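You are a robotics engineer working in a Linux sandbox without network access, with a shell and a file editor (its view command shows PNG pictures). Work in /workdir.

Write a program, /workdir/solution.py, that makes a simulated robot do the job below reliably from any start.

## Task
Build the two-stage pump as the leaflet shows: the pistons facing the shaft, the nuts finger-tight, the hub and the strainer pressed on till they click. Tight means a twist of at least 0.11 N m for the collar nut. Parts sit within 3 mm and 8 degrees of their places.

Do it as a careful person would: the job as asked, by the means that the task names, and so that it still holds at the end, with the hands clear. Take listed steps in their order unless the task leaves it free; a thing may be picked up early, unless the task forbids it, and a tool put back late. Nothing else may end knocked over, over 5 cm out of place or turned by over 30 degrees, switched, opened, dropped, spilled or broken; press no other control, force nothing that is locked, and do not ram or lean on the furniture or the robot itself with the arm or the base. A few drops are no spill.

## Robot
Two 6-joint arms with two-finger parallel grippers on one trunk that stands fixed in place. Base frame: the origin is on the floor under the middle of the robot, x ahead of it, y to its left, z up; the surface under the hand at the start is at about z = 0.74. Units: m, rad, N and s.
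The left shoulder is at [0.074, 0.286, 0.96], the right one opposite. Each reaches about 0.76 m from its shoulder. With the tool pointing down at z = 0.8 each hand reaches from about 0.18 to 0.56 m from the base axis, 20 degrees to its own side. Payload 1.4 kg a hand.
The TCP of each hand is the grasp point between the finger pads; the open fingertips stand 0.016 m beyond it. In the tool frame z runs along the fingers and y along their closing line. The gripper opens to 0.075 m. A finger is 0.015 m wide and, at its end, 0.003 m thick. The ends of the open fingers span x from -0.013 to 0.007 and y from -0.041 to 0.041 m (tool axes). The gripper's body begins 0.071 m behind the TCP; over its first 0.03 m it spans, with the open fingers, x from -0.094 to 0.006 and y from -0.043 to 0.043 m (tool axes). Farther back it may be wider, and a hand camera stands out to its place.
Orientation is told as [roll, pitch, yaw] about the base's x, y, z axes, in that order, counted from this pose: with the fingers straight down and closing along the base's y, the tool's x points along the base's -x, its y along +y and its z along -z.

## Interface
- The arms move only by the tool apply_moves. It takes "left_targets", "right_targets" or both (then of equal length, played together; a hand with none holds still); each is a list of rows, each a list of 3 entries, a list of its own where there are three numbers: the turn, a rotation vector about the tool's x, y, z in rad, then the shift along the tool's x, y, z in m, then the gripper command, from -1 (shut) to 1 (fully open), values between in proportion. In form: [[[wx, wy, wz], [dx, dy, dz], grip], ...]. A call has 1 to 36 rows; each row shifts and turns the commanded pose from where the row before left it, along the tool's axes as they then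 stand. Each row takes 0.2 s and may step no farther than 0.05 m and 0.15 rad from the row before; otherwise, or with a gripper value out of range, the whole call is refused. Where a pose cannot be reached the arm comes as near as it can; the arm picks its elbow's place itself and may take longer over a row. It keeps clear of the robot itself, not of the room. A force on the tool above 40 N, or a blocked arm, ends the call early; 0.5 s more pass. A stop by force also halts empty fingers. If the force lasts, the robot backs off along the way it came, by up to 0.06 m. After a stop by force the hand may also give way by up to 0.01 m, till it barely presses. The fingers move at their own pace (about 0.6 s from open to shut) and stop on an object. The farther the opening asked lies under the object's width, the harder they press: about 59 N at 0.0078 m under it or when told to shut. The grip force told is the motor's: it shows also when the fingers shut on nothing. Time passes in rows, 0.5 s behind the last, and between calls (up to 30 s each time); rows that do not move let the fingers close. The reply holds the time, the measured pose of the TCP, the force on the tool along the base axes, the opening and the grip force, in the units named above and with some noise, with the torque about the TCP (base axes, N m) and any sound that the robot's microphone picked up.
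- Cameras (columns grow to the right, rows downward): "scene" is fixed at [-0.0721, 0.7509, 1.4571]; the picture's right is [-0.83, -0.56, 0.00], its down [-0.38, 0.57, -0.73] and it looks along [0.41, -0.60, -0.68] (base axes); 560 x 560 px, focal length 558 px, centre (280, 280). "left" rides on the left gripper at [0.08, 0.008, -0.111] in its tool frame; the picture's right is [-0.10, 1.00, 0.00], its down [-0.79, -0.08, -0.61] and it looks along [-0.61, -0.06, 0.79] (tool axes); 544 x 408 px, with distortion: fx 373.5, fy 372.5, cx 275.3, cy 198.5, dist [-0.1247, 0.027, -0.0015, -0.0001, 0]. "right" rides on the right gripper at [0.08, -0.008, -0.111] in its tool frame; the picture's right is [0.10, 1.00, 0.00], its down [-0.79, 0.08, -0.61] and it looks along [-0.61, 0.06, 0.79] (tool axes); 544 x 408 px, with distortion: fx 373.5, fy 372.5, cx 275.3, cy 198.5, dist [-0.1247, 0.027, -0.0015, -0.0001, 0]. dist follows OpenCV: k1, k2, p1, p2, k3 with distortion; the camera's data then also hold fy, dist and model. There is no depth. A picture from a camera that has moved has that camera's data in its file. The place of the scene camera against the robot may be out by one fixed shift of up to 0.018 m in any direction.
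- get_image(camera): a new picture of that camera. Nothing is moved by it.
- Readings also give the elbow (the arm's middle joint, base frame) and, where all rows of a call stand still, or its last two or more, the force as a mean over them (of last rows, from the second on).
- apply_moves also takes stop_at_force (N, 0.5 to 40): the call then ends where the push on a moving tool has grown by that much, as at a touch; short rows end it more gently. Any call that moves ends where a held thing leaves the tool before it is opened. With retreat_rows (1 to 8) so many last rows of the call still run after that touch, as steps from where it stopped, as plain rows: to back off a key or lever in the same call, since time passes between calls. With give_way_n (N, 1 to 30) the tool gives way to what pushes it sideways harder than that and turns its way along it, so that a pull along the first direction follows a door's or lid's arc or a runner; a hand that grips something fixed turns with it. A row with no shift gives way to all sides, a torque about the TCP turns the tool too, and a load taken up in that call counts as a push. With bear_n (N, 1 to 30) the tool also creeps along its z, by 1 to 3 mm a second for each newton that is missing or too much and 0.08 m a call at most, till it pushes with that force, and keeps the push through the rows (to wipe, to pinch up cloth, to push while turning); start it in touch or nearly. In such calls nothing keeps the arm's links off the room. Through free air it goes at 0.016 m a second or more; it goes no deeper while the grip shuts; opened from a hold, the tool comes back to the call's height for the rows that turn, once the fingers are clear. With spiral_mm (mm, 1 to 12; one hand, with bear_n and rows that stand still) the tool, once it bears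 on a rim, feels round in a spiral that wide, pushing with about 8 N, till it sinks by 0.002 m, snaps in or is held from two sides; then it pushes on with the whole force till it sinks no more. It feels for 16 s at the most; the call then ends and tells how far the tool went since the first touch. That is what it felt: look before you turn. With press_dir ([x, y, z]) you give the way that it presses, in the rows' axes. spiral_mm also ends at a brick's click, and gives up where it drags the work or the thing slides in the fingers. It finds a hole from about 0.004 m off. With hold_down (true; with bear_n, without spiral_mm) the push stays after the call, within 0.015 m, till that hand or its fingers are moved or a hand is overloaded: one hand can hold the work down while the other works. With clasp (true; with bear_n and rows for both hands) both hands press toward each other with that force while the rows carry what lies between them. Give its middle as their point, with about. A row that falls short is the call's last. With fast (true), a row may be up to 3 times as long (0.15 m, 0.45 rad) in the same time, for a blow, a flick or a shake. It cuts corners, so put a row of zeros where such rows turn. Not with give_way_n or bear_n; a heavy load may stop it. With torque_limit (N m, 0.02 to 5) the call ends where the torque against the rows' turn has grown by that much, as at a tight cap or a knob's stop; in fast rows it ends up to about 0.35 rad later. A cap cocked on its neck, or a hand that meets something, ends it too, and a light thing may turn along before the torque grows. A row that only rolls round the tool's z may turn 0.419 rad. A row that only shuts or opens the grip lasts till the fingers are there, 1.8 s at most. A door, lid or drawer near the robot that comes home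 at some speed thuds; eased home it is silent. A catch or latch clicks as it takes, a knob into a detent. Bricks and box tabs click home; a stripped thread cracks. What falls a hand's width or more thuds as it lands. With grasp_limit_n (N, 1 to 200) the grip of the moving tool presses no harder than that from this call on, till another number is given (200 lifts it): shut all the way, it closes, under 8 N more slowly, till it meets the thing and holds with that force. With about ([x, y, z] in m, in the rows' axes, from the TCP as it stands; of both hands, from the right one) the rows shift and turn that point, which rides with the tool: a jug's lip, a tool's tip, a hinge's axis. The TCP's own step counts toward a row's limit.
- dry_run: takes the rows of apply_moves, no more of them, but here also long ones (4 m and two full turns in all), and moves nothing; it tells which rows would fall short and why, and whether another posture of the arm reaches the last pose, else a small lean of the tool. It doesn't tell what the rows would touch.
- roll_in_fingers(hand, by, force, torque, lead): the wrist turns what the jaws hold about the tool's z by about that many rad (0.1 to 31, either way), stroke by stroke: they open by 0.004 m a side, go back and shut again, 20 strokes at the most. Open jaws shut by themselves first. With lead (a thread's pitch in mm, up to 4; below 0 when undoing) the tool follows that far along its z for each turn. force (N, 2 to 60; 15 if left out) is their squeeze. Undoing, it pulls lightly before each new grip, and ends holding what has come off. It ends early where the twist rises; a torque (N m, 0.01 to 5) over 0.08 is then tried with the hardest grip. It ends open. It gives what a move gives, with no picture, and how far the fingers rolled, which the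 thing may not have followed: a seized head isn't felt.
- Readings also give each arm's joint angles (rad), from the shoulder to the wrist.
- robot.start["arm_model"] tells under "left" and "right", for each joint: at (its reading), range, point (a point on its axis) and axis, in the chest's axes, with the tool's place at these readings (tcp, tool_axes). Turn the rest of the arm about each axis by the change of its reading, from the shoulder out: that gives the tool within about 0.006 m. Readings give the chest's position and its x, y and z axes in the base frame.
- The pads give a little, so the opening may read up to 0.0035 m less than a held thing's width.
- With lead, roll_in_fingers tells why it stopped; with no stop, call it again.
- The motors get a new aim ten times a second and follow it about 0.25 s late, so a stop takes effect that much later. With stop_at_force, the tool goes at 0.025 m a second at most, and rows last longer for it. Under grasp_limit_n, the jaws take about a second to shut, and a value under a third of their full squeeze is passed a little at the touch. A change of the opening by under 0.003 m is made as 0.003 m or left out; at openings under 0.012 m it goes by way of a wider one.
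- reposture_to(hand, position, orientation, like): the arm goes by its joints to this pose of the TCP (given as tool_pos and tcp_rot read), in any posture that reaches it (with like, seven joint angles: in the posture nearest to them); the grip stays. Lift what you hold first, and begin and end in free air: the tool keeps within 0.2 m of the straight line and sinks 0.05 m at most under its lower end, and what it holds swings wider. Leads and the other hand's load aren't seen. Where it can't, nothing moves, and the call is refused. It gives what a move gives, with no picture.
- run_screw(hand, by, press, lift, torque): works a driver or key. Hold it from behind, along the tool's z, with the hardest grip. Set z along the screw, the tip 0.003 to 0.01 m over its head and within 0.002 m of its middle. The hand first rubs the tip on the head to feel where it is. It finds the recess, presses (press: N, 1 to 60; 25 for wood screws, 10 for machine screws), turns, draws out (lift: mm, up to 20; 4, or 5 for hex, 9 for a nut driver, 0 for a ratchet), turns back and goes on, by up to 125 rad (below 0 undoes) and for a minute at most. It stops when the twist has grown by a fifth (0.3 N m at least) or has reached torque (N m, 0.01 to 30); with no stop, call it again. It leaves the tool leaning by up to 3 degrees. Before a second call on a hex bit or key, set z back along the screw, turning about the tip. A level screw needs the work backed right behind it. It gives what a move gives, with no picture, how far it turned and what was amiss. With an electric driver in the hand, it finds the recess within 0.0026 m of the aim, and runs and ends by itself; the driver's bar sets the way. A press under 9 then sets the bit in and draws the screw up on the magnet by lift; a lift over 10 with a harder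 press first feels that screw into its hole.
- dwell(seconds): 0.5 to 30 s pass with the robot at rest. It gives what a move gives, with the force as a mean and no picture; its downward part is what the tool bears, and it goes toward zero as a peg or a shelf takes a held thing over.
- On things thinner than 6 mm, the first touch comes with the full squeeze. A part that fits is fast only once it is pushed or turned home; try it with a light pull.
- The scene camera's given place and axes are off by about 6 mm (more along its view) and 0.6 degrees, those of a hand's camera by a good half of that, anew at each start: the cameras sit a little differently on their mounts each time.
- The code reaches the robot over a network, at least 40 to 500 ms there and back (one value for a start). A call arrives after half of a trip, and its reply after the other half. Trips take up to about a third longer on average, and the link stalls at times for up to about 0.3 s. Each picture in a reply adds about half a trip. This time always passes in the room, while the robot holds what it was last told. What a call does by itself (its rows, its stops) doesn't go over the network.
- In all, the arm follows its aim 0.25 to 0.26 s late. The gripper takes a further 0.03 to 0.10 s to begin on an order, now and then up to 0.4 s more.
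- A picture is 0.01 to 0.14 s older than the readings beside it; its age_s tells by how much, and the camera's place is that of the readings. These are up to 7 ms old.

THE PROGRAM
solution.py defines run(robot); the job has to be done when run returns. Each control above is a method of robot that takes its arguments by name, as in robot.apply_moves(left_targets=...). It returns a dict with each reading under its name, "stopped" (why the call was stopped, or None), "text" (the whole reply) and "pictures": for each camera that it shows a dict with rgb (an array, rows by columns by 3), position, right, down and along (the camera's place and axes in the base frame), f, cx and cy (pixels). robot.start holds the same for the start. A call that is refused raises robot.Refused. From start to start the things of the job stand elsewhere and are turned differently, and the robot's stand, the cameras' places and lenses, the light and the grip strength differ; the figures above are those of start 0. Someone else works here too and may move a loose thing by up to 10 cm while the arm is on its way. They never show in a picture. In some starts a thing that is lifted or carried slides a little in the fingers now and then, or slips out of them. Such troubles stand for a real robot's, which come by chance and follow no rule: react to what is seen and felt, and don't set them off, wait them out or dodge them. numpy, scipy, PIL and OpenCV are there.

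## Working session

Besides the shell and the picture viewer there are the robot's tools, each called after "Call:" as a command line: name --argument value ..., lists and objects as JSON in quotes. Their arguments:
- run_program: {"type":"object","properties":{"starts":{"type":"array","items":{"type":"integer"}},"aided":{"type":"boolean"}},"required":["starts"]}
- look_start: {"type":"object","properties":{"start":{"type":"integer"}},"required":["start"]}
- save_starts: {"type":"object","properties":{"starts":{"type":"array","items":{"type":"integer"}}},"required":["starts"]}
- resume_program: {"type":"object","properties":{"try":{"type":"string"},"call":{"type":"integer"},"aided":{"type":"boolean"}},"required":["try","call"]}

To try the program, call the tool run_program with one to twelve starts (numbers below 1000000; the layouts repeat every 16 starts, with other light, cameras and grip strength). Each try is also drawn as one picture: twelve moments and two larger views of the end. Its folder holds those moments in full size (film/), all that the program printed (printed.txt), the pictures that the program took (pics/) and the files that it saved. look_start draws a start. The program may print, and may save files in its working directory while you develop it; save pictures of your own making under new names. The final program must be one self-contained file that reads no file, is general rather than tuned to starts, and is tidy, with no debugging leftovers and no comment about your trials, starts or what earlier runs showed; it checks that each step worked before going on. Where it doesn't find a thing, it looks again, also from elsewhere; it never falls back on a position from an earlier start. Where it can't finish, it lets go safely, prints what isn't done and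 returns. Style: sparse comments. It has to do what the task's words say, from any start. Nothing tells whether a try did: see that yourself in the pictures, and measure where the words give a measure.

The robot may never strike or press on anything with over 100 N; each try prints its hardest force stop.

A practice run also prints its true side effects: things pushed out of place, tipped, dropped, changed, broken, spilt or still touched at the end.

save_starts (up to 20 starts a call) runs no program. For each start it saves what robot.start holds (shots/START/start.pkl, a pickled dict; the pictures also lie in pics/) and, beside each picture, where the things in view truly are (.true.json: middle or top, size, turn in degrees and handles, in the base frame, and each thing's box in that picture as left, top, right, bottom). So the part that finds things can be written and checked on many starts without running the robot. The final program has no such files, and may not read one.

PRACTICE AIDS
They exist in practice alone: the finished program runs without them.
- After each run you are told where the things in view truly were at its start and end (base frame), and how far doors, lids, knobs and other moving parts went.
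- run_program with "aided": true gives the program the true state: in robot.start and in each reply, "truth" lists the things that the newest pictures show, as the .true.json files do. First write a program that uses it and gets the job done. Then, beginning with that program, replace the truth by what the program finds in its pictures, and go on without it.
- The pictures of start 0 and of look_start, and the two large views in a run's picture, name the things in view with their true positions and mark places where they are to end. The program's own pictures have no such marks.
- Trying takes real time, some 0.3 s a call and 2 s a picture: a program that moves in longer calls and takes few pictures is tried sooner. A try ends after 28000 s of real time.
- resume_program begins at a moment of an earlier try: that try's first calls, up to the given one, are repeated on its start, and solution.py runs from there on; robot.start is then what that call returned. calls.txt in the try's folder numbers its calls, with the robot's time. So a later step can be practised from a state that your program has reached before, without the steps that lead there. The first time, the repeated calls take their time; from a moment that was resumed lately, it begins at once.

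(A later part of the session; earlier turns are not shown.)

```bash
cd /workdir; cat src/40_arm.py src/50_scene.py
```

```text
# ---------------------------------------------------------------- an arm with its gripper and camera

SPAN = 0.075
MARGIN, HEADROOM = 10, 8 * MM
TIP = 0.0155
STIFFNESS = 2000.0
MOUNTS = {"left": [0.0806, 0.0077, -0.1108, -0.4957, -0.5469, 1.6021],
          "right": [0.0806, -0.0077, -0.1108, -0.5330, -0.4832, 1.4163]}
FINGERS = {side: Shape(finger(side)) for side in (1, -1)}
FINGER_SKINS = {side: np.vstack([shape.skin(5), shape.points[shape.points[:, 2] > 0]]) for side, shape in FINGERS.items()}
BODY_SKIN = Shape([Prism(box(-94, 7, -46, 46), -101, -69), Prism(box(-78, 7, -30, 30), -70, -55),
                   Prism(circle(33, (-43, 0)), -220, -100), Prism(box(58, 104, -26, 26), -140, -95),
                   Prism(box(-20, 70, -20, 20), -150, -112)], step=8, cell=2).skin(8)


def finger_cloud(opening):
    return np.vstack([skin + Y * (side * opening / 2 + 0.0) + Z * MM for side, skin in FINGER_SKINS.items()])


def grip_for(width):
    return min(2 * width / SPAN - 1, 1)


def between(start, goal, step=0.03, angle=0.12):
    """Poses along the straight way to the goal."""
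    gap = gaps(goal[None], start[None])[0]
    count = int(max(norm(gap[:3]) / step, norm(gap[3:]) / angle)) + 1
    return [turned(shifted(start, gap[:3] * k / count), gap[3:] * k / count) for k in range(1, count + 1)]


class Arm:
    def __init__(self, robot, side):
        self.robot, self.side, self.chain = robot, side, Chain(robot.start, side)
        self._take(robot.start)
        self.command, self.grip, self.offset = self.reading, 1.0, np.eye(4)
        self.told_mount = self.mount = twist(np.array(MOUNTS[side]))
        self.load = self.hold = None

    def _take(self, reply):
        side = self.side
        self.reply, self.reading = reply, read_pose(reply, side)
        self.joints = np.array(reply[side + "_joint angles"])[JOINTS]
        self.opening, self.force = reply[side + "_opening"], np.array(reply[side + "_wrist_force"])

    @property
    def pose(self):
        return self.offset @ self.chain.true(self.reading, self.joints)

    @property
    def aim(self):
        return self.offset @ self.chain.true(self.command, self.joints)

    def cloud(self):
        """Points on the hand and on what it holds, in the tool frame."""
        held = [carry(self.hold, self.load.kind.cloud)] if self.load else []
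        return np.vstack([finger_cloud(self.opening), BODY_SKIN] + held)

    def move(self, aims, grips=None, joints=None, **options):
        """Plays a row for each aim (a true pose); tells whether all of them ran without a stop."""
        aims = inv(self.offset) @ np.array(aims)
        if joints is None:
            joints, room = self.chain.solve(aims, self.joints)
            if room.min() < -0.12:
                raise Trouble(f"the {self.side} arm can't reach there")
        commands = np.linalg.inv(self.chain.warp(joints)) @ aims @ inv(self.chain.tool)
        rows, last = [], self.command
        for command, grip in zip(commands, grips or [self.grip] * len(commands)):
            for pose in between(last, command, 0.048, 0.145):
                step = untwist(inv(last) @ pose)
                rows.append((pose, [step[3:].round(6).tolist(), step[:3].round(6).tolist(), float(grip)]))
                last = pose
        for first in range(0, len(rows), 36):
            poses, targets = zip(*rows[first:first + 36])
            self._take(self.robot.apply_moves(**{self.side + "_targets": list(targets)}, **options))
            self.command, self.grip = poses[-1], targets[-1][2]
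            dbg_lead(self)  #dbg
            if self.reply["stopped"] or "bear_n" in options:
                self.command = shifted(self.reading, -Z * max(self.force[2] - 2, 0) / STIFFNESS)
            if self.reply["stopped"]:
                return False
        return True

    def shift(self, vector, step=0.02, **options):
        return self.move(between(self.aim, shifted(self.aim, vector), step), **options)

    def gap(self, goal):
        return gaps(goal[None], self.pose[None])[0]

    def nudge(self, goal, gain=1.0, **options):
        """Moves the command by what the readings say is still missing to the goal."""
        gap = self.gap(goal) * gain
        if self.force[2] > 7 and "stop_at_force" not in options:
            gap[2] = max(gap[2], 0)
        return self.move(between(self.aim, turned(shifted(self.aim, gap[:3]), gap[3:]), 0.008, 0.08), **options)

    def settle(self, goal, within=0.6 * MM, tries=5):
        """Works against the joints' friction till the readings put the tool at the goal."""
        for attempt in range(tries):
            gap = self.gap(goal)
            if norm(gap[:3] * [1, 1, 0.4]) < within and norm(gap[3:]) < 15 * within:
                break
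            self.nudge(goal, 0.9 if attempt < 2 else 0.6)

    def press(self, force, rows=1, **options):
        """Lets the tool creep straight down till it bears with that force."""
        way = self.aim[:3, :3].T @ -Z
        return self.move([self.aim] * rows, bear_n=force, press_dir=way.round(5).tolist(), **options)

    def relax(self):
        self.move([shifted(self.aim, Z * max(self.pose[2, 3] - self.aim[2, 3], 0))])

    def open(self, width, **options):
        self.move([self.aim], [grip_for(width)], **options)

    def adjust(self, view, fit, keep=True):
        """Takes a fit of fixed things, made about the tool, as a correction of where the tool is."""
        seen = inv(fit.move) @ view.tool
        if keep:
            self.chain.learn(view.joints, view.reading, seen, fit.info)
        modelled = self.chain.true(view.reading, view.joints)
        gap = np.linalg.solve(fit.info + np.diag(sizes(1.2, 0.2) ** -2), fit.info @ gaps(seen[None], modelled[None])[0])
        self.offset = turned(shifted(modelled, gap[:3]), gap[3:]) @ inv(modelled)
        self.place(view)

    def look(self):
        view = View(self.robot.get_image(camera=self.side)["pictures"][self.side])
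        view.arm, view.joints, view.opening = self, self.joints, self.opening
        view.reading = view.told @ inv(self.told_mount)
        self.place(view)
        return view

    def place(self, view):
        """Gives a view the camera pose that the present calibration implies, and masks the fingers in it."""
        view.pose = self.mount
        mask = np.zeros(view.rgb.shape[:2], np.uint8)
        for side, shape in FINGERS.items():
            for wedge in shape.pieces:
                pixels = view.pixels(wedge.corners() * MM + Y * side * view.opening / 2)
                cv2.fillConvexPoly(mask, cv2.convexHull(np.round(pixels).astype(np.int32)), 1)
        view.blocked = cv2.dilate(mask, np.ones((5, 5), np.uint8)) > 0
        view.tool = self.offset @ self.chain.true(view.reading, view.joints)
        view.pose = view.tool @ self.mount

    def find_mount(self, views):
        """Finds how the camera really sits from the edges of the fingers."""
        sights = []
        for view in views:
            view.pose = self.told_mount
            view.blocked = np.zeros_like(view.blocked)
            sights += [(view, shape, frame(Y * side * view.opening / 2), ()) for side, shape in FINGERS.items()]
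        starts = [np.r_[0, 0, depth, 0, 0, 0] for depth in (0, 0.006, -0.006)]
        fit = best_fit(sights, self.told_mount, sizes((2, 2, 5), 0.2), (22, 12, 8, 5, 3, 2), starts)
        self.mount = inv(fit.move) @ self.told_mount
        for view in views:
            self.place(view)
        return fit.quality

    def route(self, goal, relief):
        """Poses and joint angles of a way to the goal: straight up, over everything, straight down."""
        chain, start, cloud = self.chain, self.chain.true(self.command, self.joints), self.cloud()
        (last,), (room,) = chain.solve(goal)
        if room < -0.05:
            raise Trouble(f"the {self.side} arm can't reach there")
        (first,), (cramped,) = chain.solve(start, self.joints)
        for tuck in (0, 0.3, 0.6, 1):
            shares = np.linspace(0, 1, int(np.abs(last - first).max() / 0.09 + 14 * tuck) + 3)[:, None]
            joints = first + (last - first) * shares
            joints[:, 1:5] += tuck * np.sin(math.pi * shares) * ([0.25, 1.45, 1.2, 1.57] - joints[:, 1:5])
            poses = chain.warp(joints) @ chain.nominal(joints)[0] @ chain.tool
            poses[0], poses[-1] = start, goal
            rise = maximum_filter1d(np.maximum(relief.rise(poses, cloud, MARGIN) + HEADROOM, 0), 3)
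            for k in range(len(rise)):
                rise = np.maximum(rise, rise[k] - 0.02 * np.abs(np.arange(len(rise)) - k))
            poses[:, 2, 3] += rise
            up, down = between(start, poses[0], 0.02), between(poses[-1], goal, 0.02)
            poses = np.array(up + list(poses) + [poses[-1]] + down)
            joints = np.vstack([[first] * len(up), joints, [last] * (len(down) + 1)])
            joints, room = chain.solve(poses, joints)
            if room.min() > max(min(cramped - 0.01, -0.07), -0.3):
                return poses, joints
        raise Trouble(f"the {self.side} arm finds no way there")

    def travel(self, goal, relief):
        self.offset = np.eye(4)
        poses, joints = self.route(goal, relief)
        if self.move(poses, joints=joints) and norm(self.gap(goal)[:3]) > 0.012:
            self.move([self.aim] * 3)
        if self.reply["stopped"] or norm(self.gap(goal)[:3]) > 0.025:
            self.command = self.reading
            raise Trouble(f"the {self.side} arm didn't arrive")
# ---------------------------------------------------------------- what stands on the table

class Kind:
    """A sort of part. It looks the same after a turn by `period` (0: round); the fingers take it where it is
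    `width` wide, their tips `tip` above its foot, closing along any of `yaws`."""

    def __init__(self, name, pieces, count, period, width, tip, yaws=range(0, 360, 10), centre=0.0, tilts=(), step=1.2):
        self.name, self.count, self.period = name, count, period * DEG
        self.width, self.tip, self.yaws, self.centre = width * MM, tip * MM, np.array(yaws) * DEG, centre * MM
        self.shape = Shape(pieces, step, step / 2.4)
        self.skin, self.cloud = self.shape.skin(0.75 * step), self.shape.skin(4)
        self.height, self.radius = self.shape.high[2], norm(self.shape.hull[:, :2]).max()
        self.crown = self.cloud[self.cloud[:, 2] > 0.4 * self.height]
        self.rests = [self.rest(tilt * DEG) for tilt in (0, *tilts)]

    def rest(self, tilt):
        """The pose on level ground with the middle over the origin."""
        pose = frame(rotation=rot(Y * tilt)) @ frame(-self.shape.middle)
        return shifted(pose, -Z * carry(pose, self.shape.hull)[:, 2].min())

    def grasp(self, yaw, pitch):
        """The tool pose in the part's frame; a positive pitch leans the hand toward its camera."""
        rotation = rot(Z * yaw) @ rot(-Y * pitch) @ DOWN
        crossing = np.r_[np.clip(6 * math.sin(pitch), -4, 4) * MM, 0, TIP - max(abs(pitch) - 0.7, 0) * 8 * MM]
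        drop = (6 * MM - abs(crossing[0])) * abs(math.sin(pitch))
        return frame(np.r_[self.centre, 0, self.tip + drop] - rotation @ crossing, rotation)


IDLER = Kind("idler gear", gear() + rod(6, 20, 41.5, 1.5, GREY), 1, 36, 12, 26)
SHAFT = Kind("drive shaft", shaft(), 1, 36, 15, 62, tilts=[98])
PLATE = Kind("port plate", port_plate(), 1, 360, 37, 9.5)
ECCENTRIC = Kind("eccentric bearing", bearing(20, 16.4, 12.6, 9.85, 13.8, WARM), 1, 0, 40, 3)
PISTON = Kind("piston element", piston(), 3, 360, 24, 11, (0, 180), centre=-1)
CARRIER = Kind("bearing carrier", carrier(), 1, 120, 43, 10)
NUT = Kind("collar nut", nut(), 3, 60, 13, 4.5, range(30, 360, 60))
BEARING = Kind("shaft bearing", bearing(17.5, 14.8, 10.5, 7.7, 10.8, GREY), 1, 0, 35, 4.5)
SPACER = Kind("bronze spacer", [Prism(circle(11.9), 0, 9.7, WARM, rims=(0.6, 1)),
                                hole(circle(7.8), 0, 9.7, rims=(0.3, 1))], 1, 0, 24, 3)
HUB = Kind("coupling hub", hub(), 1, 120, 40, 3.5)
STRAINER = Kind("suction strainer", strainer(), 1, 0, 35, 30, tilts=[90])
SPIDER = Kind("drive spider", spider(), 1, 60, 40, 4, range(0, 360, 60))
BOARD = Kind("gear board", gear_board(), 1, 180, 70, 5, step=2.5)
KINDS = [BOARD, PLATE, CARRIER, SHAFT, STRAINER, IDLER, ECCENTRIC, HUB, SPIDER, BEARING, PISTON, SPACER, NUT]
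HOUSING = Shape(housing(), 2.5, 1.0)
HOUSING_SKIN = HOUSING.skin(1.0)
PLATE_HOLES, PLATE_BOSS = Shape(plate_holes()), Shape([Prism(circle(18.4), 7, 17.6)])
THROW = Shape([eccentric()], 1.0)


class Part:
    def __init__(self, kind, pose):
        self.kind, self.pose, self.fitted = kind, pose, False
        self.belief, self.range, self.lift, self.spins = 5.0, 0.0, 0.0, 0.0

    @property
    def solid(self):
        return self.kind.shape, self.pose

    @property
    def middle(self):
        return carry(self.pose, self.kind.shape.middle)

    @property
    def upright(self):
        return tilt_of(self.pose) < 0.5


class Relief:
    """The height of everything over the table. Where the hand is above it, it can also come and go straight up."""
    CELL, CORNER, SIZE = 1.5 * MM, np.array([-0.1, -0.8]), (740, 1070)

    def __init__(self, clouds=(), base=None):
        self.heights = np.full(self.SIZE, TABLE, np.float32) if base is None else base.heights.copy()
        for cloud in clouds:
            np.maximum.at(self.heights, self.cells(cloud), cloud[:, 2].astype(np.float32))
        self._grown = {}

    def cells(self, points):
        cell = np.clip((points[..., :2] - self.CORNER) / self.CELL, 0, np.array(self.SIZE) - 1).astype(np.int32)
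        return cell[..., 0], cell[..., 1]

    def grown(self, margin):
        if margin not in self._grown:
            size = 2 * round(margin * MM / self.CELL) + 1
            self._grown[margin] = cv2.dilate(self.heights, cv2.getStructuringElement(cv2.MORPH_ELLIPSE, (size, size)))
        return self._grown[margin]

    def rise(self, poses, cloud, margin):
        """How far each pose would have to rise for the cloud to clear all that is within `margin` mm sideways."""
        heights, result = self.grown(margin), [np.zeros(0)]
        for first in range(0, len(poses), 200):
            some = np.asarray(poses[first:first + 200], np.float32)
            points = cloud.astype(np.float32) @ some[:, :3, :3].transpose(0, 2, 1) + some[:, None, :3, 3]
            result.append((heights[self.cells(points)] - points[..., 2]).max(1))
        return np.concatenate(result)


def slab(x0, x1, y0, y1, height):
    grid = np.mgrid[x0:x1:MM, y0:y1:MM].reshape(2, -1).T
    return np.c_[grid, np.full(len(grid), height)]


class Scene:
    """The pump and the parts. `guesses` holds all that was ever sighted, `parts` the likeliest set of them."""

    def __init__(self):
        self.pump, self.guesses, self.parts = None, [], []
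        self.ground = Relief([slab(-0.1, 0.13, -0.42, 0.42, 0.91)])
        self.floor = self.ground

    def on_pump(self, x=0.0, y=0.0, z=0.0, yaw=0.0):
        return self.pump @ flat(x * MM, y * MM, z * MM, yaw)

    def by_pump(self, part):
        return (np.abs(carry(inv(self.pump), part.middle)[:2]) < 0.125).all()

    @staticmethod
    def in_reach(spot):
        return 0.16 < spot[0] < 0.73 and abs(spot[1]) < 0.62

    def loose(self, kind=None):
        return [part for part in self.parts if not part.fitted and kind in (None, part.kind)]

    def fitted(self, kind=None):
        return [part for part in self.parts if part.fitted and kind in (None, part.kind)]

    def missing(self):
        return [kind for kind in KINDS if sum(part.kind is kind and part.belief > 0.8 for part in self.parts) < kind.count]

    def fixed(self):
        return [(HOUSING, self.pump)] + [part.solid for part in self.fitted()]

    def solids(self, without=()):
        return [(HOUSING, self.pump)] + [part.solid for part in self.parts if part not in without]

    def sort_out(self):
        self.guesses, self.parts = [part for part in self.guesses if part.belief > 0], []
        for part in sorted(self.guesses, key=lambda part: -part.belief - 10 * part.fitted):
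            inside = any(other.kind.shape.envelops(carry(inv(other.pose) @ part.pose, part.kind.cloud)).mean() > 0.25
                         for other in self.loose() if norm(other.middle - part.middle) < 0.12)
            if part.fitted or not inside and sum(other.kind is part.kind for other in self.parts) < part.kind.count:
                self.parts.append(part)
        self.floor = Relief(self.skins([part for part in self.loose() if part.kind is not BOARD]), self.ground)

    def footings(self, kind, pose, eye):
        """The poses along the line of sight at which the part would rest on something."""
        middle, floor = carry(pose, kind.shape.middle), self.ground if kind is BOARD else self.floor
        foot = carry(pose, kind.shape.hull)[:, 2].min()
        slide = (eye - middle) / (eye - middle)[2]
        heights = floor.heights[floor.cells(middle + slide * (TABLE - foot + np.arange(0, 0.1, 0.002))[:, None])]
        for level in np.unique(heights.round(3)):
            placed = shifted(pose, slide * (level - foot))
            cloud = carry(placed, kind.cloud)
            sunk = floor.heights[floor.cells(cloud)] - cloud[:, 2] > 0.004
            if abs(floor.heights[floor.cells(carry(placed, kind.shape.middle))] - level) < 0.001 and sunk.mean() < 0.1:
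                yield placed

    def skins(self, without):
        return [carry(self.pump, HOUSING_SKIN)] + [carry(part.pose, part.kind.skin) for part in self.parts
                                                   if part not in without]

    def relief(self, without=()):
        """All that is known, with a ramp behind it where the leaflet may lean."""
        relief = Relief(self.skins(without), self.ground)
        xs, ys = (Relief.CORNER[k] + Relief.CELL * np.arange(Relief.SIZE[k]) for k in (0, 1))
        foot = np.where(np.abs(ys - self.pump[1, 3]) < 0.4, max(0.6, self.pump[0, 3] + 0.16), 0.8)
        for part in self.loose():
            beside = np.abs(ys - part.middle[1]) < 0.12
            foot[beside] = np.maximum(foot[beside], part.middle[0] + part.kind.radius + 0.025)
        relief.heights = np.maximum(relief.heights, np.clip(TABLE + 1.7 * (xs[:, None] - foot), 0, 1.03), dtype=np.float32)
        return relief

    def free_spots(self, part):
        """Places well clear of everything else, within the patch of table on which things were found."""
        grid = np.mgrid[0.2:0.6:0.02, -0.5:0.5:0.02].reshape(2, -1).T
        grid = grid[(grid @ self.patch[:, :2].T + self.patch[:, 2] < -part.kind.radius / 2).all(1)]
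        relief = self.relief([part])
        room = cv2.distanceTransform((relief.heights < TABLE + MM).astype(np.uint8), cv2.DIST_L2, 5) * Relief.CELL
        room = room[relief.cells(grid)] - part.kind.radius
        return grid[room > 0.022], room[room > 0.022]
```

```bash
cd /workdir; cat src/55_detect.py src/60_plan.py
```

```text
# ---------------------------------------------------------------- finding parts in a picture

EDGE_SAMPLES, TINT_SAMPLES, TILE = 56, 12, 24
SHIFTS = np.mgrid[-12:13:2, -12:13:2].reshape(2, -1).T


def spaced(weights, count):
    total = np.cumsum(weights)
    return np.searchsorted(total, (np.arange(count) + 0.5) * total[-1] / count)


@functools.cache
def looks(kind, rest, elevation):
    """Poses of a resting part at many turns, with the edges and tints that a camera on the -x side sees of each."""
    shape, pose = kind.shape, kind.rests[rest]
    period = 2 * math.pi if rest else 0 if kind is PLATE else kind.period
    count = int(period * max(shape.radius, 0.02) / (0.0055 if period < math.pi else 0.008)) + 1
    rows = []
    for yaw in np.arange(count) * period / count:
        placed = flat(yaw=yaw) @ pose
        middle = carry(placed, shape.middle)
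        eye = carry(inv(placed), middle + 0.27 * rot(Y * elevation * DEG) @ -X)
        edges = shape.outline(eye)
        length = norm(np.cross(shape.tangents[edges], unit(eye - shape.points[edges])))
        edges = edges[spaced(shape.weights[edges] ** 2 * length, EDGE_SAMPLES)]
        tints = shape.true_colours(eye, placed[2, :3])
        tints = tints if len(tints) else np.array([0])
        tints = tints[spaced(np.bincount(shape.patches[tints])[shape.patches[tints]] ** -0.7, TINT_SAMPLES)]
        points = carry(placed, np.vstack([shape.points[edges], shape.spots[tints]])) - middle
        rows.append((shifted(placed, -middle), middle[2], points, shape.tangents[edges] @ placed[:3, :3].T,
                     shape.colours[tints]))
    return [np.array(column) for column in zip(*rows)]


def unexplained(view, known):
    """The picture's layers without the edges of the known solids."""
    layers = view.layers()
    marks = np.zeros((8, *layers.shape[1:]), np.uint8)
    for shape, pose in known:
        _, _, pixels, normals, _ = view.edges(shape, pose)
        marks[layer_of(normals), pixels[:, 1].round().astype(int), pixels[:, 0].round().astype(int)] = 1
    marks = np.array([cv2.dilate(mark, np.ones((7, 7))) for mark in marks]) > 0
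    marks = marks | np.roll(marks, 1, 0) | np.roll(marks, -1, 0)
    layers[:8][marks] = np.minimum(layers[:8][marks], 0.15)
    layers[8:] -= 1
    return layers


def suspects(view, wanted, known, area):
    """Rough poses, with scores, at which the wanted (kind, rest) pairs match the picture."""
    view = view.shrunk(min(1.0, (view.pose[2, 3] - TABLE) / 0.26))
    layers, eye, border = unexplained(view, known), view.pose[:3, 3], 16
    busy = cv2.blur((layers[:8].max(0) > 0.6).astype(np.float32), (2 * TILE, 2 * TILE)) > 0.05
    layers = np.pad(layers.astype(np.float32), ((0, 0), (border, border), (border, border)))
    strides = np.array([1, layers.shape[2]])
    weights = np.r_[np.full(EDGE_SAMPLES, 1 / EDGE_SAMPLES), np.full(TINT_SAMPLES, 0.3 / TINT_SAMPLES)].astype(np.float32)
    tiles = np.mgrid[TILE // 2:busy.shape[1]:TILE, TILE // 2:busy.shape[0]:TILE].reshape(2, -1).T
    tiles = tiles[busy[tiles[:, 1], tiles[:, 0]]]
    spots, found = view.on_level(tiles, TABLE + 0.012), []
    for tile, spot in zip(tiles, spots):
        ray = unit(spot - eye)
        if norm(spot - eye) > 0.43 or not area(spot):
            continue
        bearing = flat(yaw=math.atan2(ray[1], ray[0]))
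        sets = [looks(kind, rest, 8 * round(math.asin(-ray[2]) / DEG / 8)) for kind, rest in wanted]
        poses, heights, points, tangents, tints = (np.concatenate(column) for column in zip(*sets))
        heights = heights + TABLE + 0.003
        points = carry(bearing, points) + (eye + ray * ((heights - eye[2]) / ray[2])[:, None])[:, None]
        pixels, normals, _ = view.normals(points[:, :EDGE_SAMPLES], carry(bearing, tangents))
        pixels = np.concatenate([pixels, view.pixels(points[:, EDGE_SAMPLES:])], 1)
        seen = view.shows(pixels, 0)
        cells = np.round(pixels + border).astype(int) @ strides + np.c_[layer_of(normals), tints] * layers[0].size
        cells = np.where(seen, cells, 0)
        scores = np.einsum("ij,ijk->ik", weights * seen, layers.take(cells[..., None] + SHIFTS @ strides, mode="clip"))
        scores /= np.maximum(seen @ weights / weights.sum(), 0.7)[:, None]
        first = 0
        for (kind, rest), one in zip(wanted, sets):
            own = scores[first:first + len(one[0])]
            k, shift = np.unravel_index(own.argmax(), own.shape)
            if own[k, shift] > 0.38:
                middle = view.on_level(tile + SHIFTS[shift], heights[first + k])[0]
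                found.append((own[k, shift], kind, rest, shifted(bearing @ poses[first + k], middle)))
            first += len(own)
    kept = []
    for suspect in sorted(found, key=lambda row: -row[0]):
        score, kind, _, pose = suspect
        near = [other for other in kept if norm(other[3][:3, 3] - pose[:3, 3]) < 0.012]
        if not any(other[1] is kind or other[0] > score + 0.15 for other in near):
            kept.append(suspect)
    return kept


def tint_match(view, kind, pose, others):
    """How well the part's coloured faces show their colours; the worst face counts most."""
    shape = kind.shape
    index = shape.true_colours(carry(inv(pose), view.pose[:3, 3]), pose[2, :3])
    index = index[view.clear(carry(pose, shape.spots[index] + shape.spot_normals[index] * 1.5 * MM), others)]
    columns, rows = view.pixels(carry(pose, shape.spots[index])).T.round().astype(int)
    shown = view.tints[shape.colours[index] - WARM, rows % view.rgb.shape[0], columns % view.rgb.shape[1]]
    patches = shape.patches[index]
    return min([(shown[patches == patch].sum() + 3) / ((patches == patch).sum() + 3) for patch in set(patches)] + [1])


def refit(view, kind, pose, others, spread):
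    """Fits a resting part whose place is known to about `spread` mm."""
    middle = carry(pose, kind.shape.middle)
    if tilt_of(pose) < 0.5:
        sigma = sizes((spread, spread, 2), (0, 0, 6 if kind.period and kind is not PLATE else 0))
    else:
        sigma = sizes((spread, spread, 3), 4)
    far = 2.6 * spread * MM * view.focal[0] / norm(middle - view.pose[:3, 3])
    return Fit([(view, kind.shape, pose, others)], frame(middle), sigma, [reach for reach in (12, 7, 4) if reach < far] + [3, 2])


def spin_scores(view, marks, poses, others):
    """How much of the marks is seen in the picture, for each of their poses."""
    scores = []
    for pose in poses:
        _, _, pixels, normals, weight = view.edges(marks, pose, others)
        offsets, strength = view.crossings(pixels, normals, 2) if len(weight) else (np.zeros((0, 1)), 0)
        scores.append(weight @ ((strength * np.exp(-0.5 * offsets ** 2)).max(1) - 0.15))
    return np.array(scores)


def spin_plate(view, part, others):
    """Turns the port plate's model till its holes lie on those in the pictures."""
    yaws, level = np.arange(120) * 3 * DEG, part.pose @ flat(yaw=-yaw_of(part.pose))
    boss = [(PLATE_BOSS, part.pose)]
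    part.spins = 0.7 * part.spins + spin_scores(view, PLATE_HOLES, [level @ flat(yaw=yaw) for yaw in yaws], others + boss)
    part.pose = level @ flat(yaw=yaws[part.spins.argmax()])
    part.pose = Fit([(view, PLATE_HOLES, part.pose, others + boss)], part.pose, sizes(0, (0, 0, 2)), (3, 2)).move @ part.pose


def sightings(view, scene, wanted):
    """The parts that a picture shows, the surest first."""
    known, found, eye = scene.fixed(), [], view.pose[:3, 3]
    for _, kind, _, rough in suspects(view, wanted, known, scene.in_reach):
        middle = carry(rough, kind.shape.middle)
        for pose in [rough] + [turned(rough, Z * math.pi, middle)] * (tilt_of(rough) > 1 and kind is STRAINER):
            for placed in scene.footings(kind, pose, eye):
                fit = refit(view, kind, placed, known, 2)
                part = Part(kind, fit.move @ placed)
                part.lift, part.range = fit.state[2], norm(middle - eye)
                part.belief = (min(fit.quality, fit.weakest + 0.12) - 0.25) * math.sqrt(min(fit.count, 500)) / 5
                if part.belief > 0.25:
                    part.belief *= min(1, 1.4 * tint_match(view, kind, part.pose, known)) ** 2
                    found += [part] * bool(part.belief > 0.25)
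    kept = []
    for part in sorted(found, key=lambda part: -part.belief):
        cloud = carry(part.pose, part.kind.cloud)
        outlines = [cv2.convexHull(view.pixels(carry(other.pose, other.kind.shape.hull)).astype(np.float32))
                    for other in kept if other.kind is not BOARD or part.kind is BOARD or part.middle[2] < TABLE + 0.02]
        samples = view.pixels(cloud[::max(1, len(cloud) // 40)]).tolist()
        if np.mean([any(cv2.pointPolygonTest(outline, sample, False) > 0 for outline in outlines) for sample in samples]) < 0.45:
            kept.append(part)
    return kept


def take_stock(view, scene, close=False):
    """Updates the loose parts by a picture; a close one is trusted over what was known. Returns those it shows."""
    wanted = [(kind, rest) for kind in KINDS if len(scene.fitted(kind)) < kind.count for rest in range(len(kind.rests))]
    seen, shifts = [], []
    for new in sightings(view, scene, wanted):
        new.pose = shifted(new.pose, -Z * new.lift * new.upright)
        twins = [part for part in scene.guesses if part.kind is new.kind and part not in seen and not part.fitted
                 and norm(part.middle - new.middle) < 0.018 and part.pose[:3, 2] @ new.pose[:3, 2] > 0.9]
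        part = twins[0] if twins else new
        if twins:
            shifts.append(new.middle - part.middle)
            if new.range < part.range or close and new.range < 0.3:
                part.pose = new.pose if part.kind is not PLATE else new.pose @ flat(yaw=yaw_of(inv(new.pose) @ part.pose))
                part.range = new.range
            part.belief, part.lift = min(part.belief + new.belief, 5), new.lift
        else:
            scene.guesses.append(new)
        if part.kind is PLATE:
            new.spins = part.spins
            spin_plate(view, new, scene.fixed())
            part.spins, part.pose = new.spins, part.pose @ flat(yaw=yaw_of(inv(part.pose) @ new.pose))
        seen.append(part)
    for part in [part for part in scene.guesses if not part.fitted and part not in seen]:
        if close and shifts and norm(part.middle - view.tool[:3, 3]) < 0.16 and not scene.by_pump(part):
            part.pose = shifted(part.pose, np.median(shifts, 0) * [1, 1, 0])
        others = scene.solids([part] + [other for other in scene.parts if other not in seen and not other.fitted
                                        and norm(other.middle - part.middle) < 0.02])
        if norm(part.middle - view.pose[:3, 3]) < 0.36 and view.clear(carry(part.pose, part.kind.crown), others).mean() > 0.85:
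            if refit(view, part.kind, part.pose, others, 3).quality < 0.35:
                part.belief = part.belief * 0.4 - 0.3
    scene.sort_out()
    return seen
# ---------------------------------------------------------------- choosing arm, grasp and pose

PITCHES = np.array([0, 7, 14, 20, 26, 32, 40, -12, -24]) * DEG
SLACK = 4.5 * MM


class Seat:
    """Where a part belongs. On its way down it has to find a hole or pin `mouth` mm above the goal; the hand may
    let go up to `leeway` mm short of it, and a push fit takes `press` N."""

    def __init__(self, kind, goals, mouth, leeway=0, press=0):
        self.kind, self.goals, self.mouth, self.leeway, self.press = kind, np.array(goals), mouth * MM, leeway * MM, press


class Plan:
    def __init__(self, cost, arm, part, grasp, goal, final):
        self.cost, self.arm, self.part, self.grasp, self.goal, self.final = cost, arm, part, grasp, goal, final


def grasps_of(kind, pose):
    """The tool poses, in the part's frame, at which the fingers close level on it, and how awkward each is."""
    if tilt_of(pose) < 0.5:
        pairs = [(yaw, pitch) for pitch in PITCHES for yaw in kind.yaws]
    else:
        under = math.atan2(-pose[2, 1], -pose[2, 0])
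        leans = np.arange(38, 100, 4) * DEG
        pairs = [(under, lean) for lean in leans] + [(under + math.pi, -lean) for lean in leans]
    return np.array([kind.grasp(*pair) for pair in pairs])


def lean_cost(poses):
    pitch = np.arcsin(np.clip(-poses[:, 2, 0], -1, 1))
    return np.where(pitch < -0.02, 0.3 + np.abs(pitch / (40 * DEG)) ** 1.5, np.abs(pitch / (28 * DEG)) ** 2.5)


def strain(arm, poses, lift=0.0):
    """A cost for nearing the arm's limits at the poses and up to `lift` above them; infinite beyond them."""
    joints, room = arm.chain.solve(poses)
    able = np.flatnonzero(room > 0)
    if len(able) and np.any(lift):
        raised = poses[able].copy()
        raised[:, 2, 3] += np.broadcast_to(lift, len(poses))[able]
        room[able] = np.minimum(room[able], arm.chain.solve(raised, joints[able])[1] + 0.03)
    awkward = 0.08 * joints[:, 5] ** 2 + 0.5 * (joints[:, 4] - 1.57) ** 2
    return np.where(room > 0, 4 * np.maximum(0.3 - room, 0) + awkward, np.inf)


def crowding(poses, opening, relief, leeway=0.0):
    """A cost for how near the hand comes to things at the poses; infinite where it would touch."""
    cost = np.where(relief.rise(poses, BODY_SKIN, 6) < leeway - 4 * MM, 0.0, np.inf)
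    fingers = finger_cloud(opening)
    for margin, price in ((1.5, np.inf), (3, 1.5), (6, 0.6), (10, 0.2)):
        able = np.flatnonzero(np.isfinite(cost))
        cost[able[relief.rise(poses[able], fingers, margin) > leeway - 0.8 * MM]] += price
    return cost


def hand_cloud(opening):
    return np.vstack([finger_cloud(opening), BODY_SKIN])


def pose_costs(arm, kind, places, grasps, others, leeway=0.0):
    """For each place of a part (rows) and each grasp (columns), the cost of having the hand there."""
    poses = (places[:, None] @ grasps).reshape(-1, 4, 4)
    cost = np.full(len(poses), np.inf)
    heading = np.arctan2(*(poses[:, :2, 3] - arm.chain.shoulder[:2]).T[::-1])
    able = np.flatnonzero((poses[:, 2, 2] < -0.4)
                          & (np.cos(np.arctan2(-poses[:, 0, 1], poses[:, 1, 1]) - heading) > -0.55))
    lift = np.repeat(others.rise(places, kind.cloud, MARGIN), len(grasps))[able]
    cost[able] = strain(arm, poses[able], np.maximum(lift, kind.height - kind.tip) + HEADROOM) + lean_cost(poses[able])
    able = np.flatnonzero(np.isfinite(cost))
    cost[able] += crowding(poses[able], kind.width + 2 * SLACK, others, leeway)
    return cost.reshape(len(places), len(grasps))


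class Planner:
    def __init__(self, arms, scene):
        self.arms, self.scene, self.failed = arms, scene, []

    def picks(self, arm, part, others):
        grasps = grasps_of(part.kind, part.pose)
        cost = pose_costs(arm, part.kind, part.pose[None], grasps, others)[0]
        for plan in self.failed:
            if plan.arm is arm and plan.part.kind is part.kind and norm(plan.part.middle - part.middle) < 0.03:
                cost += 1.5 * (norm(gaps(grasps, plan.grasp[None])[:, 3:]) < 0.5)
        order = np.argsort(cost)[:np.isfinite(cost).sum()]
        return grasps[order], cost[order]

    def move(self, part, goals, extra=0.0, leeway=0.0, most=200):
        """The cheapest way to take the part to one of the goals, each of which has its own extra cost."""
        others, plans = self.scene.relief([part]), []
        for arm in self.arms:
            grasps, picks = (column[:most] for column in self.picks(arm, part, others))
            if len(grasps) and len(goals):
                cost = pose_costs(arm, part.kind, goals, grasps, others, leeway) + picks + np.reshape(extra, (-1, 1))
                goal, grasp = np.unravel_index(cost.argmin(), cost.shape)
                plans.append(Plan(cost.min(), arm, part, grasps[grasp], goals[goal], False))
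        return min((plan for plan in plans if plan.cost < np.inf), key=lambda plan: plan.cost, default=None)

    def stands(self, part):
        """Upright poses on free table, with a cost for each."""
        spots, room = self.scene.free_spots(part)
        reach = norm(spots[:, None] - [arm.chain.shoulder[:2] for arm in self.arms])
        cost = 20 * np.maximum(0.06 - room, 0) + 5 * np.abs(reach - 0.36).min(1) + norm(spots - part.middle[:2]) / 2
        chosen = []
        for bias in (0, 8 * np.maximum(reach.max(1) - 0.42, 0), 4 * norm(spots - part.middle[:2])):
            for _ in range(min(4, len(spots))):
                chosen.append(np.argmin(cost + bias + 9 * (norm(spots[:, None] - spots[chosen]) < 0.05).any(1)))
        yaws = np.arange(0, 360, 30) * DEG
        return (np.array([flat(*spots[k], TABLE, yaw) for k in chosen for yaw in yaws]).reshape(-1, 4, 4),
                np.repeat(cost[chosen], len(yaws)))

    def staged(self, part, seat):
        """The cheapest way to stand the part where it can be taken well for its seat."""
        kind, others = part.kind, self.scene.relief([part])
        stands, cost = self.stands(part)
        rest = np.full(len(stands), np.inf)
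        grasps = grasps_of(kind, np.eye(4))
        for arm in self.arms:
            seating = pose_costs(arm, kind, seat.goals, grasps, others, seat.leeway).min(0)
            best = np.argsort(seating)[:16]
            if len(stands):
                rest = np.minimum(rest, (pose_costs(arm, kind, stands, grasps[best], others) + seating[best]).min(1))
        best = np.argsort(cost + rest)[:min(70, np.isfinite(rest).sum())]
        return self.move(part, stands[best], (cost + rest)[best], most=32)

    def clearing(self, part):
        """The cheapest way to set aside a neighbour that keeps the hand off the part."""
        plans = []
        for other in self.scene.loose():
            if other is not part and other.kind is not BOARD and norm(other.middle - part.middle) < 0.17:
                then = min(min(self.picks(arm, part, self.scene.relief([part, other]))[1], default=np.inf) for arm in self.arms)
                if then < np.inf:
                    stands, cost = self.stands(other)
                    far = norm(stands[:, :2, 3] - part.middle[:2]) > 0.15
                    plans.append(self.move(other, stands[far], cost[far] + then, most=24))
        return min(filter(None, plans), key=lambda plan: plan.cost, default=None)

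    def choose(self, seat):
        """The next move toward filling the seat."""
        parts = self.scene.loose(seat.kind)
        plans = list(filter(None, (self.move(part, seat.goals, leeway=seat.leeway) for part in parts)))
        for plan in plans:
            plan.final = True
        for detour, price in ((lambda part: self.staged(part, seat), 2.0), (self.clearing, 4.0)):
            if not any(plan.cost < price + 2 for plan in plans):
                for plan in filter(None, map(detour, parts)):
                    plan.cost += price
                    plans.append(plan)
        if not plans:
            raise Trouble(f"no way is found to take the {seat.kind.name}")
        return min(plans, key=lambda plan: plan.cost)
```

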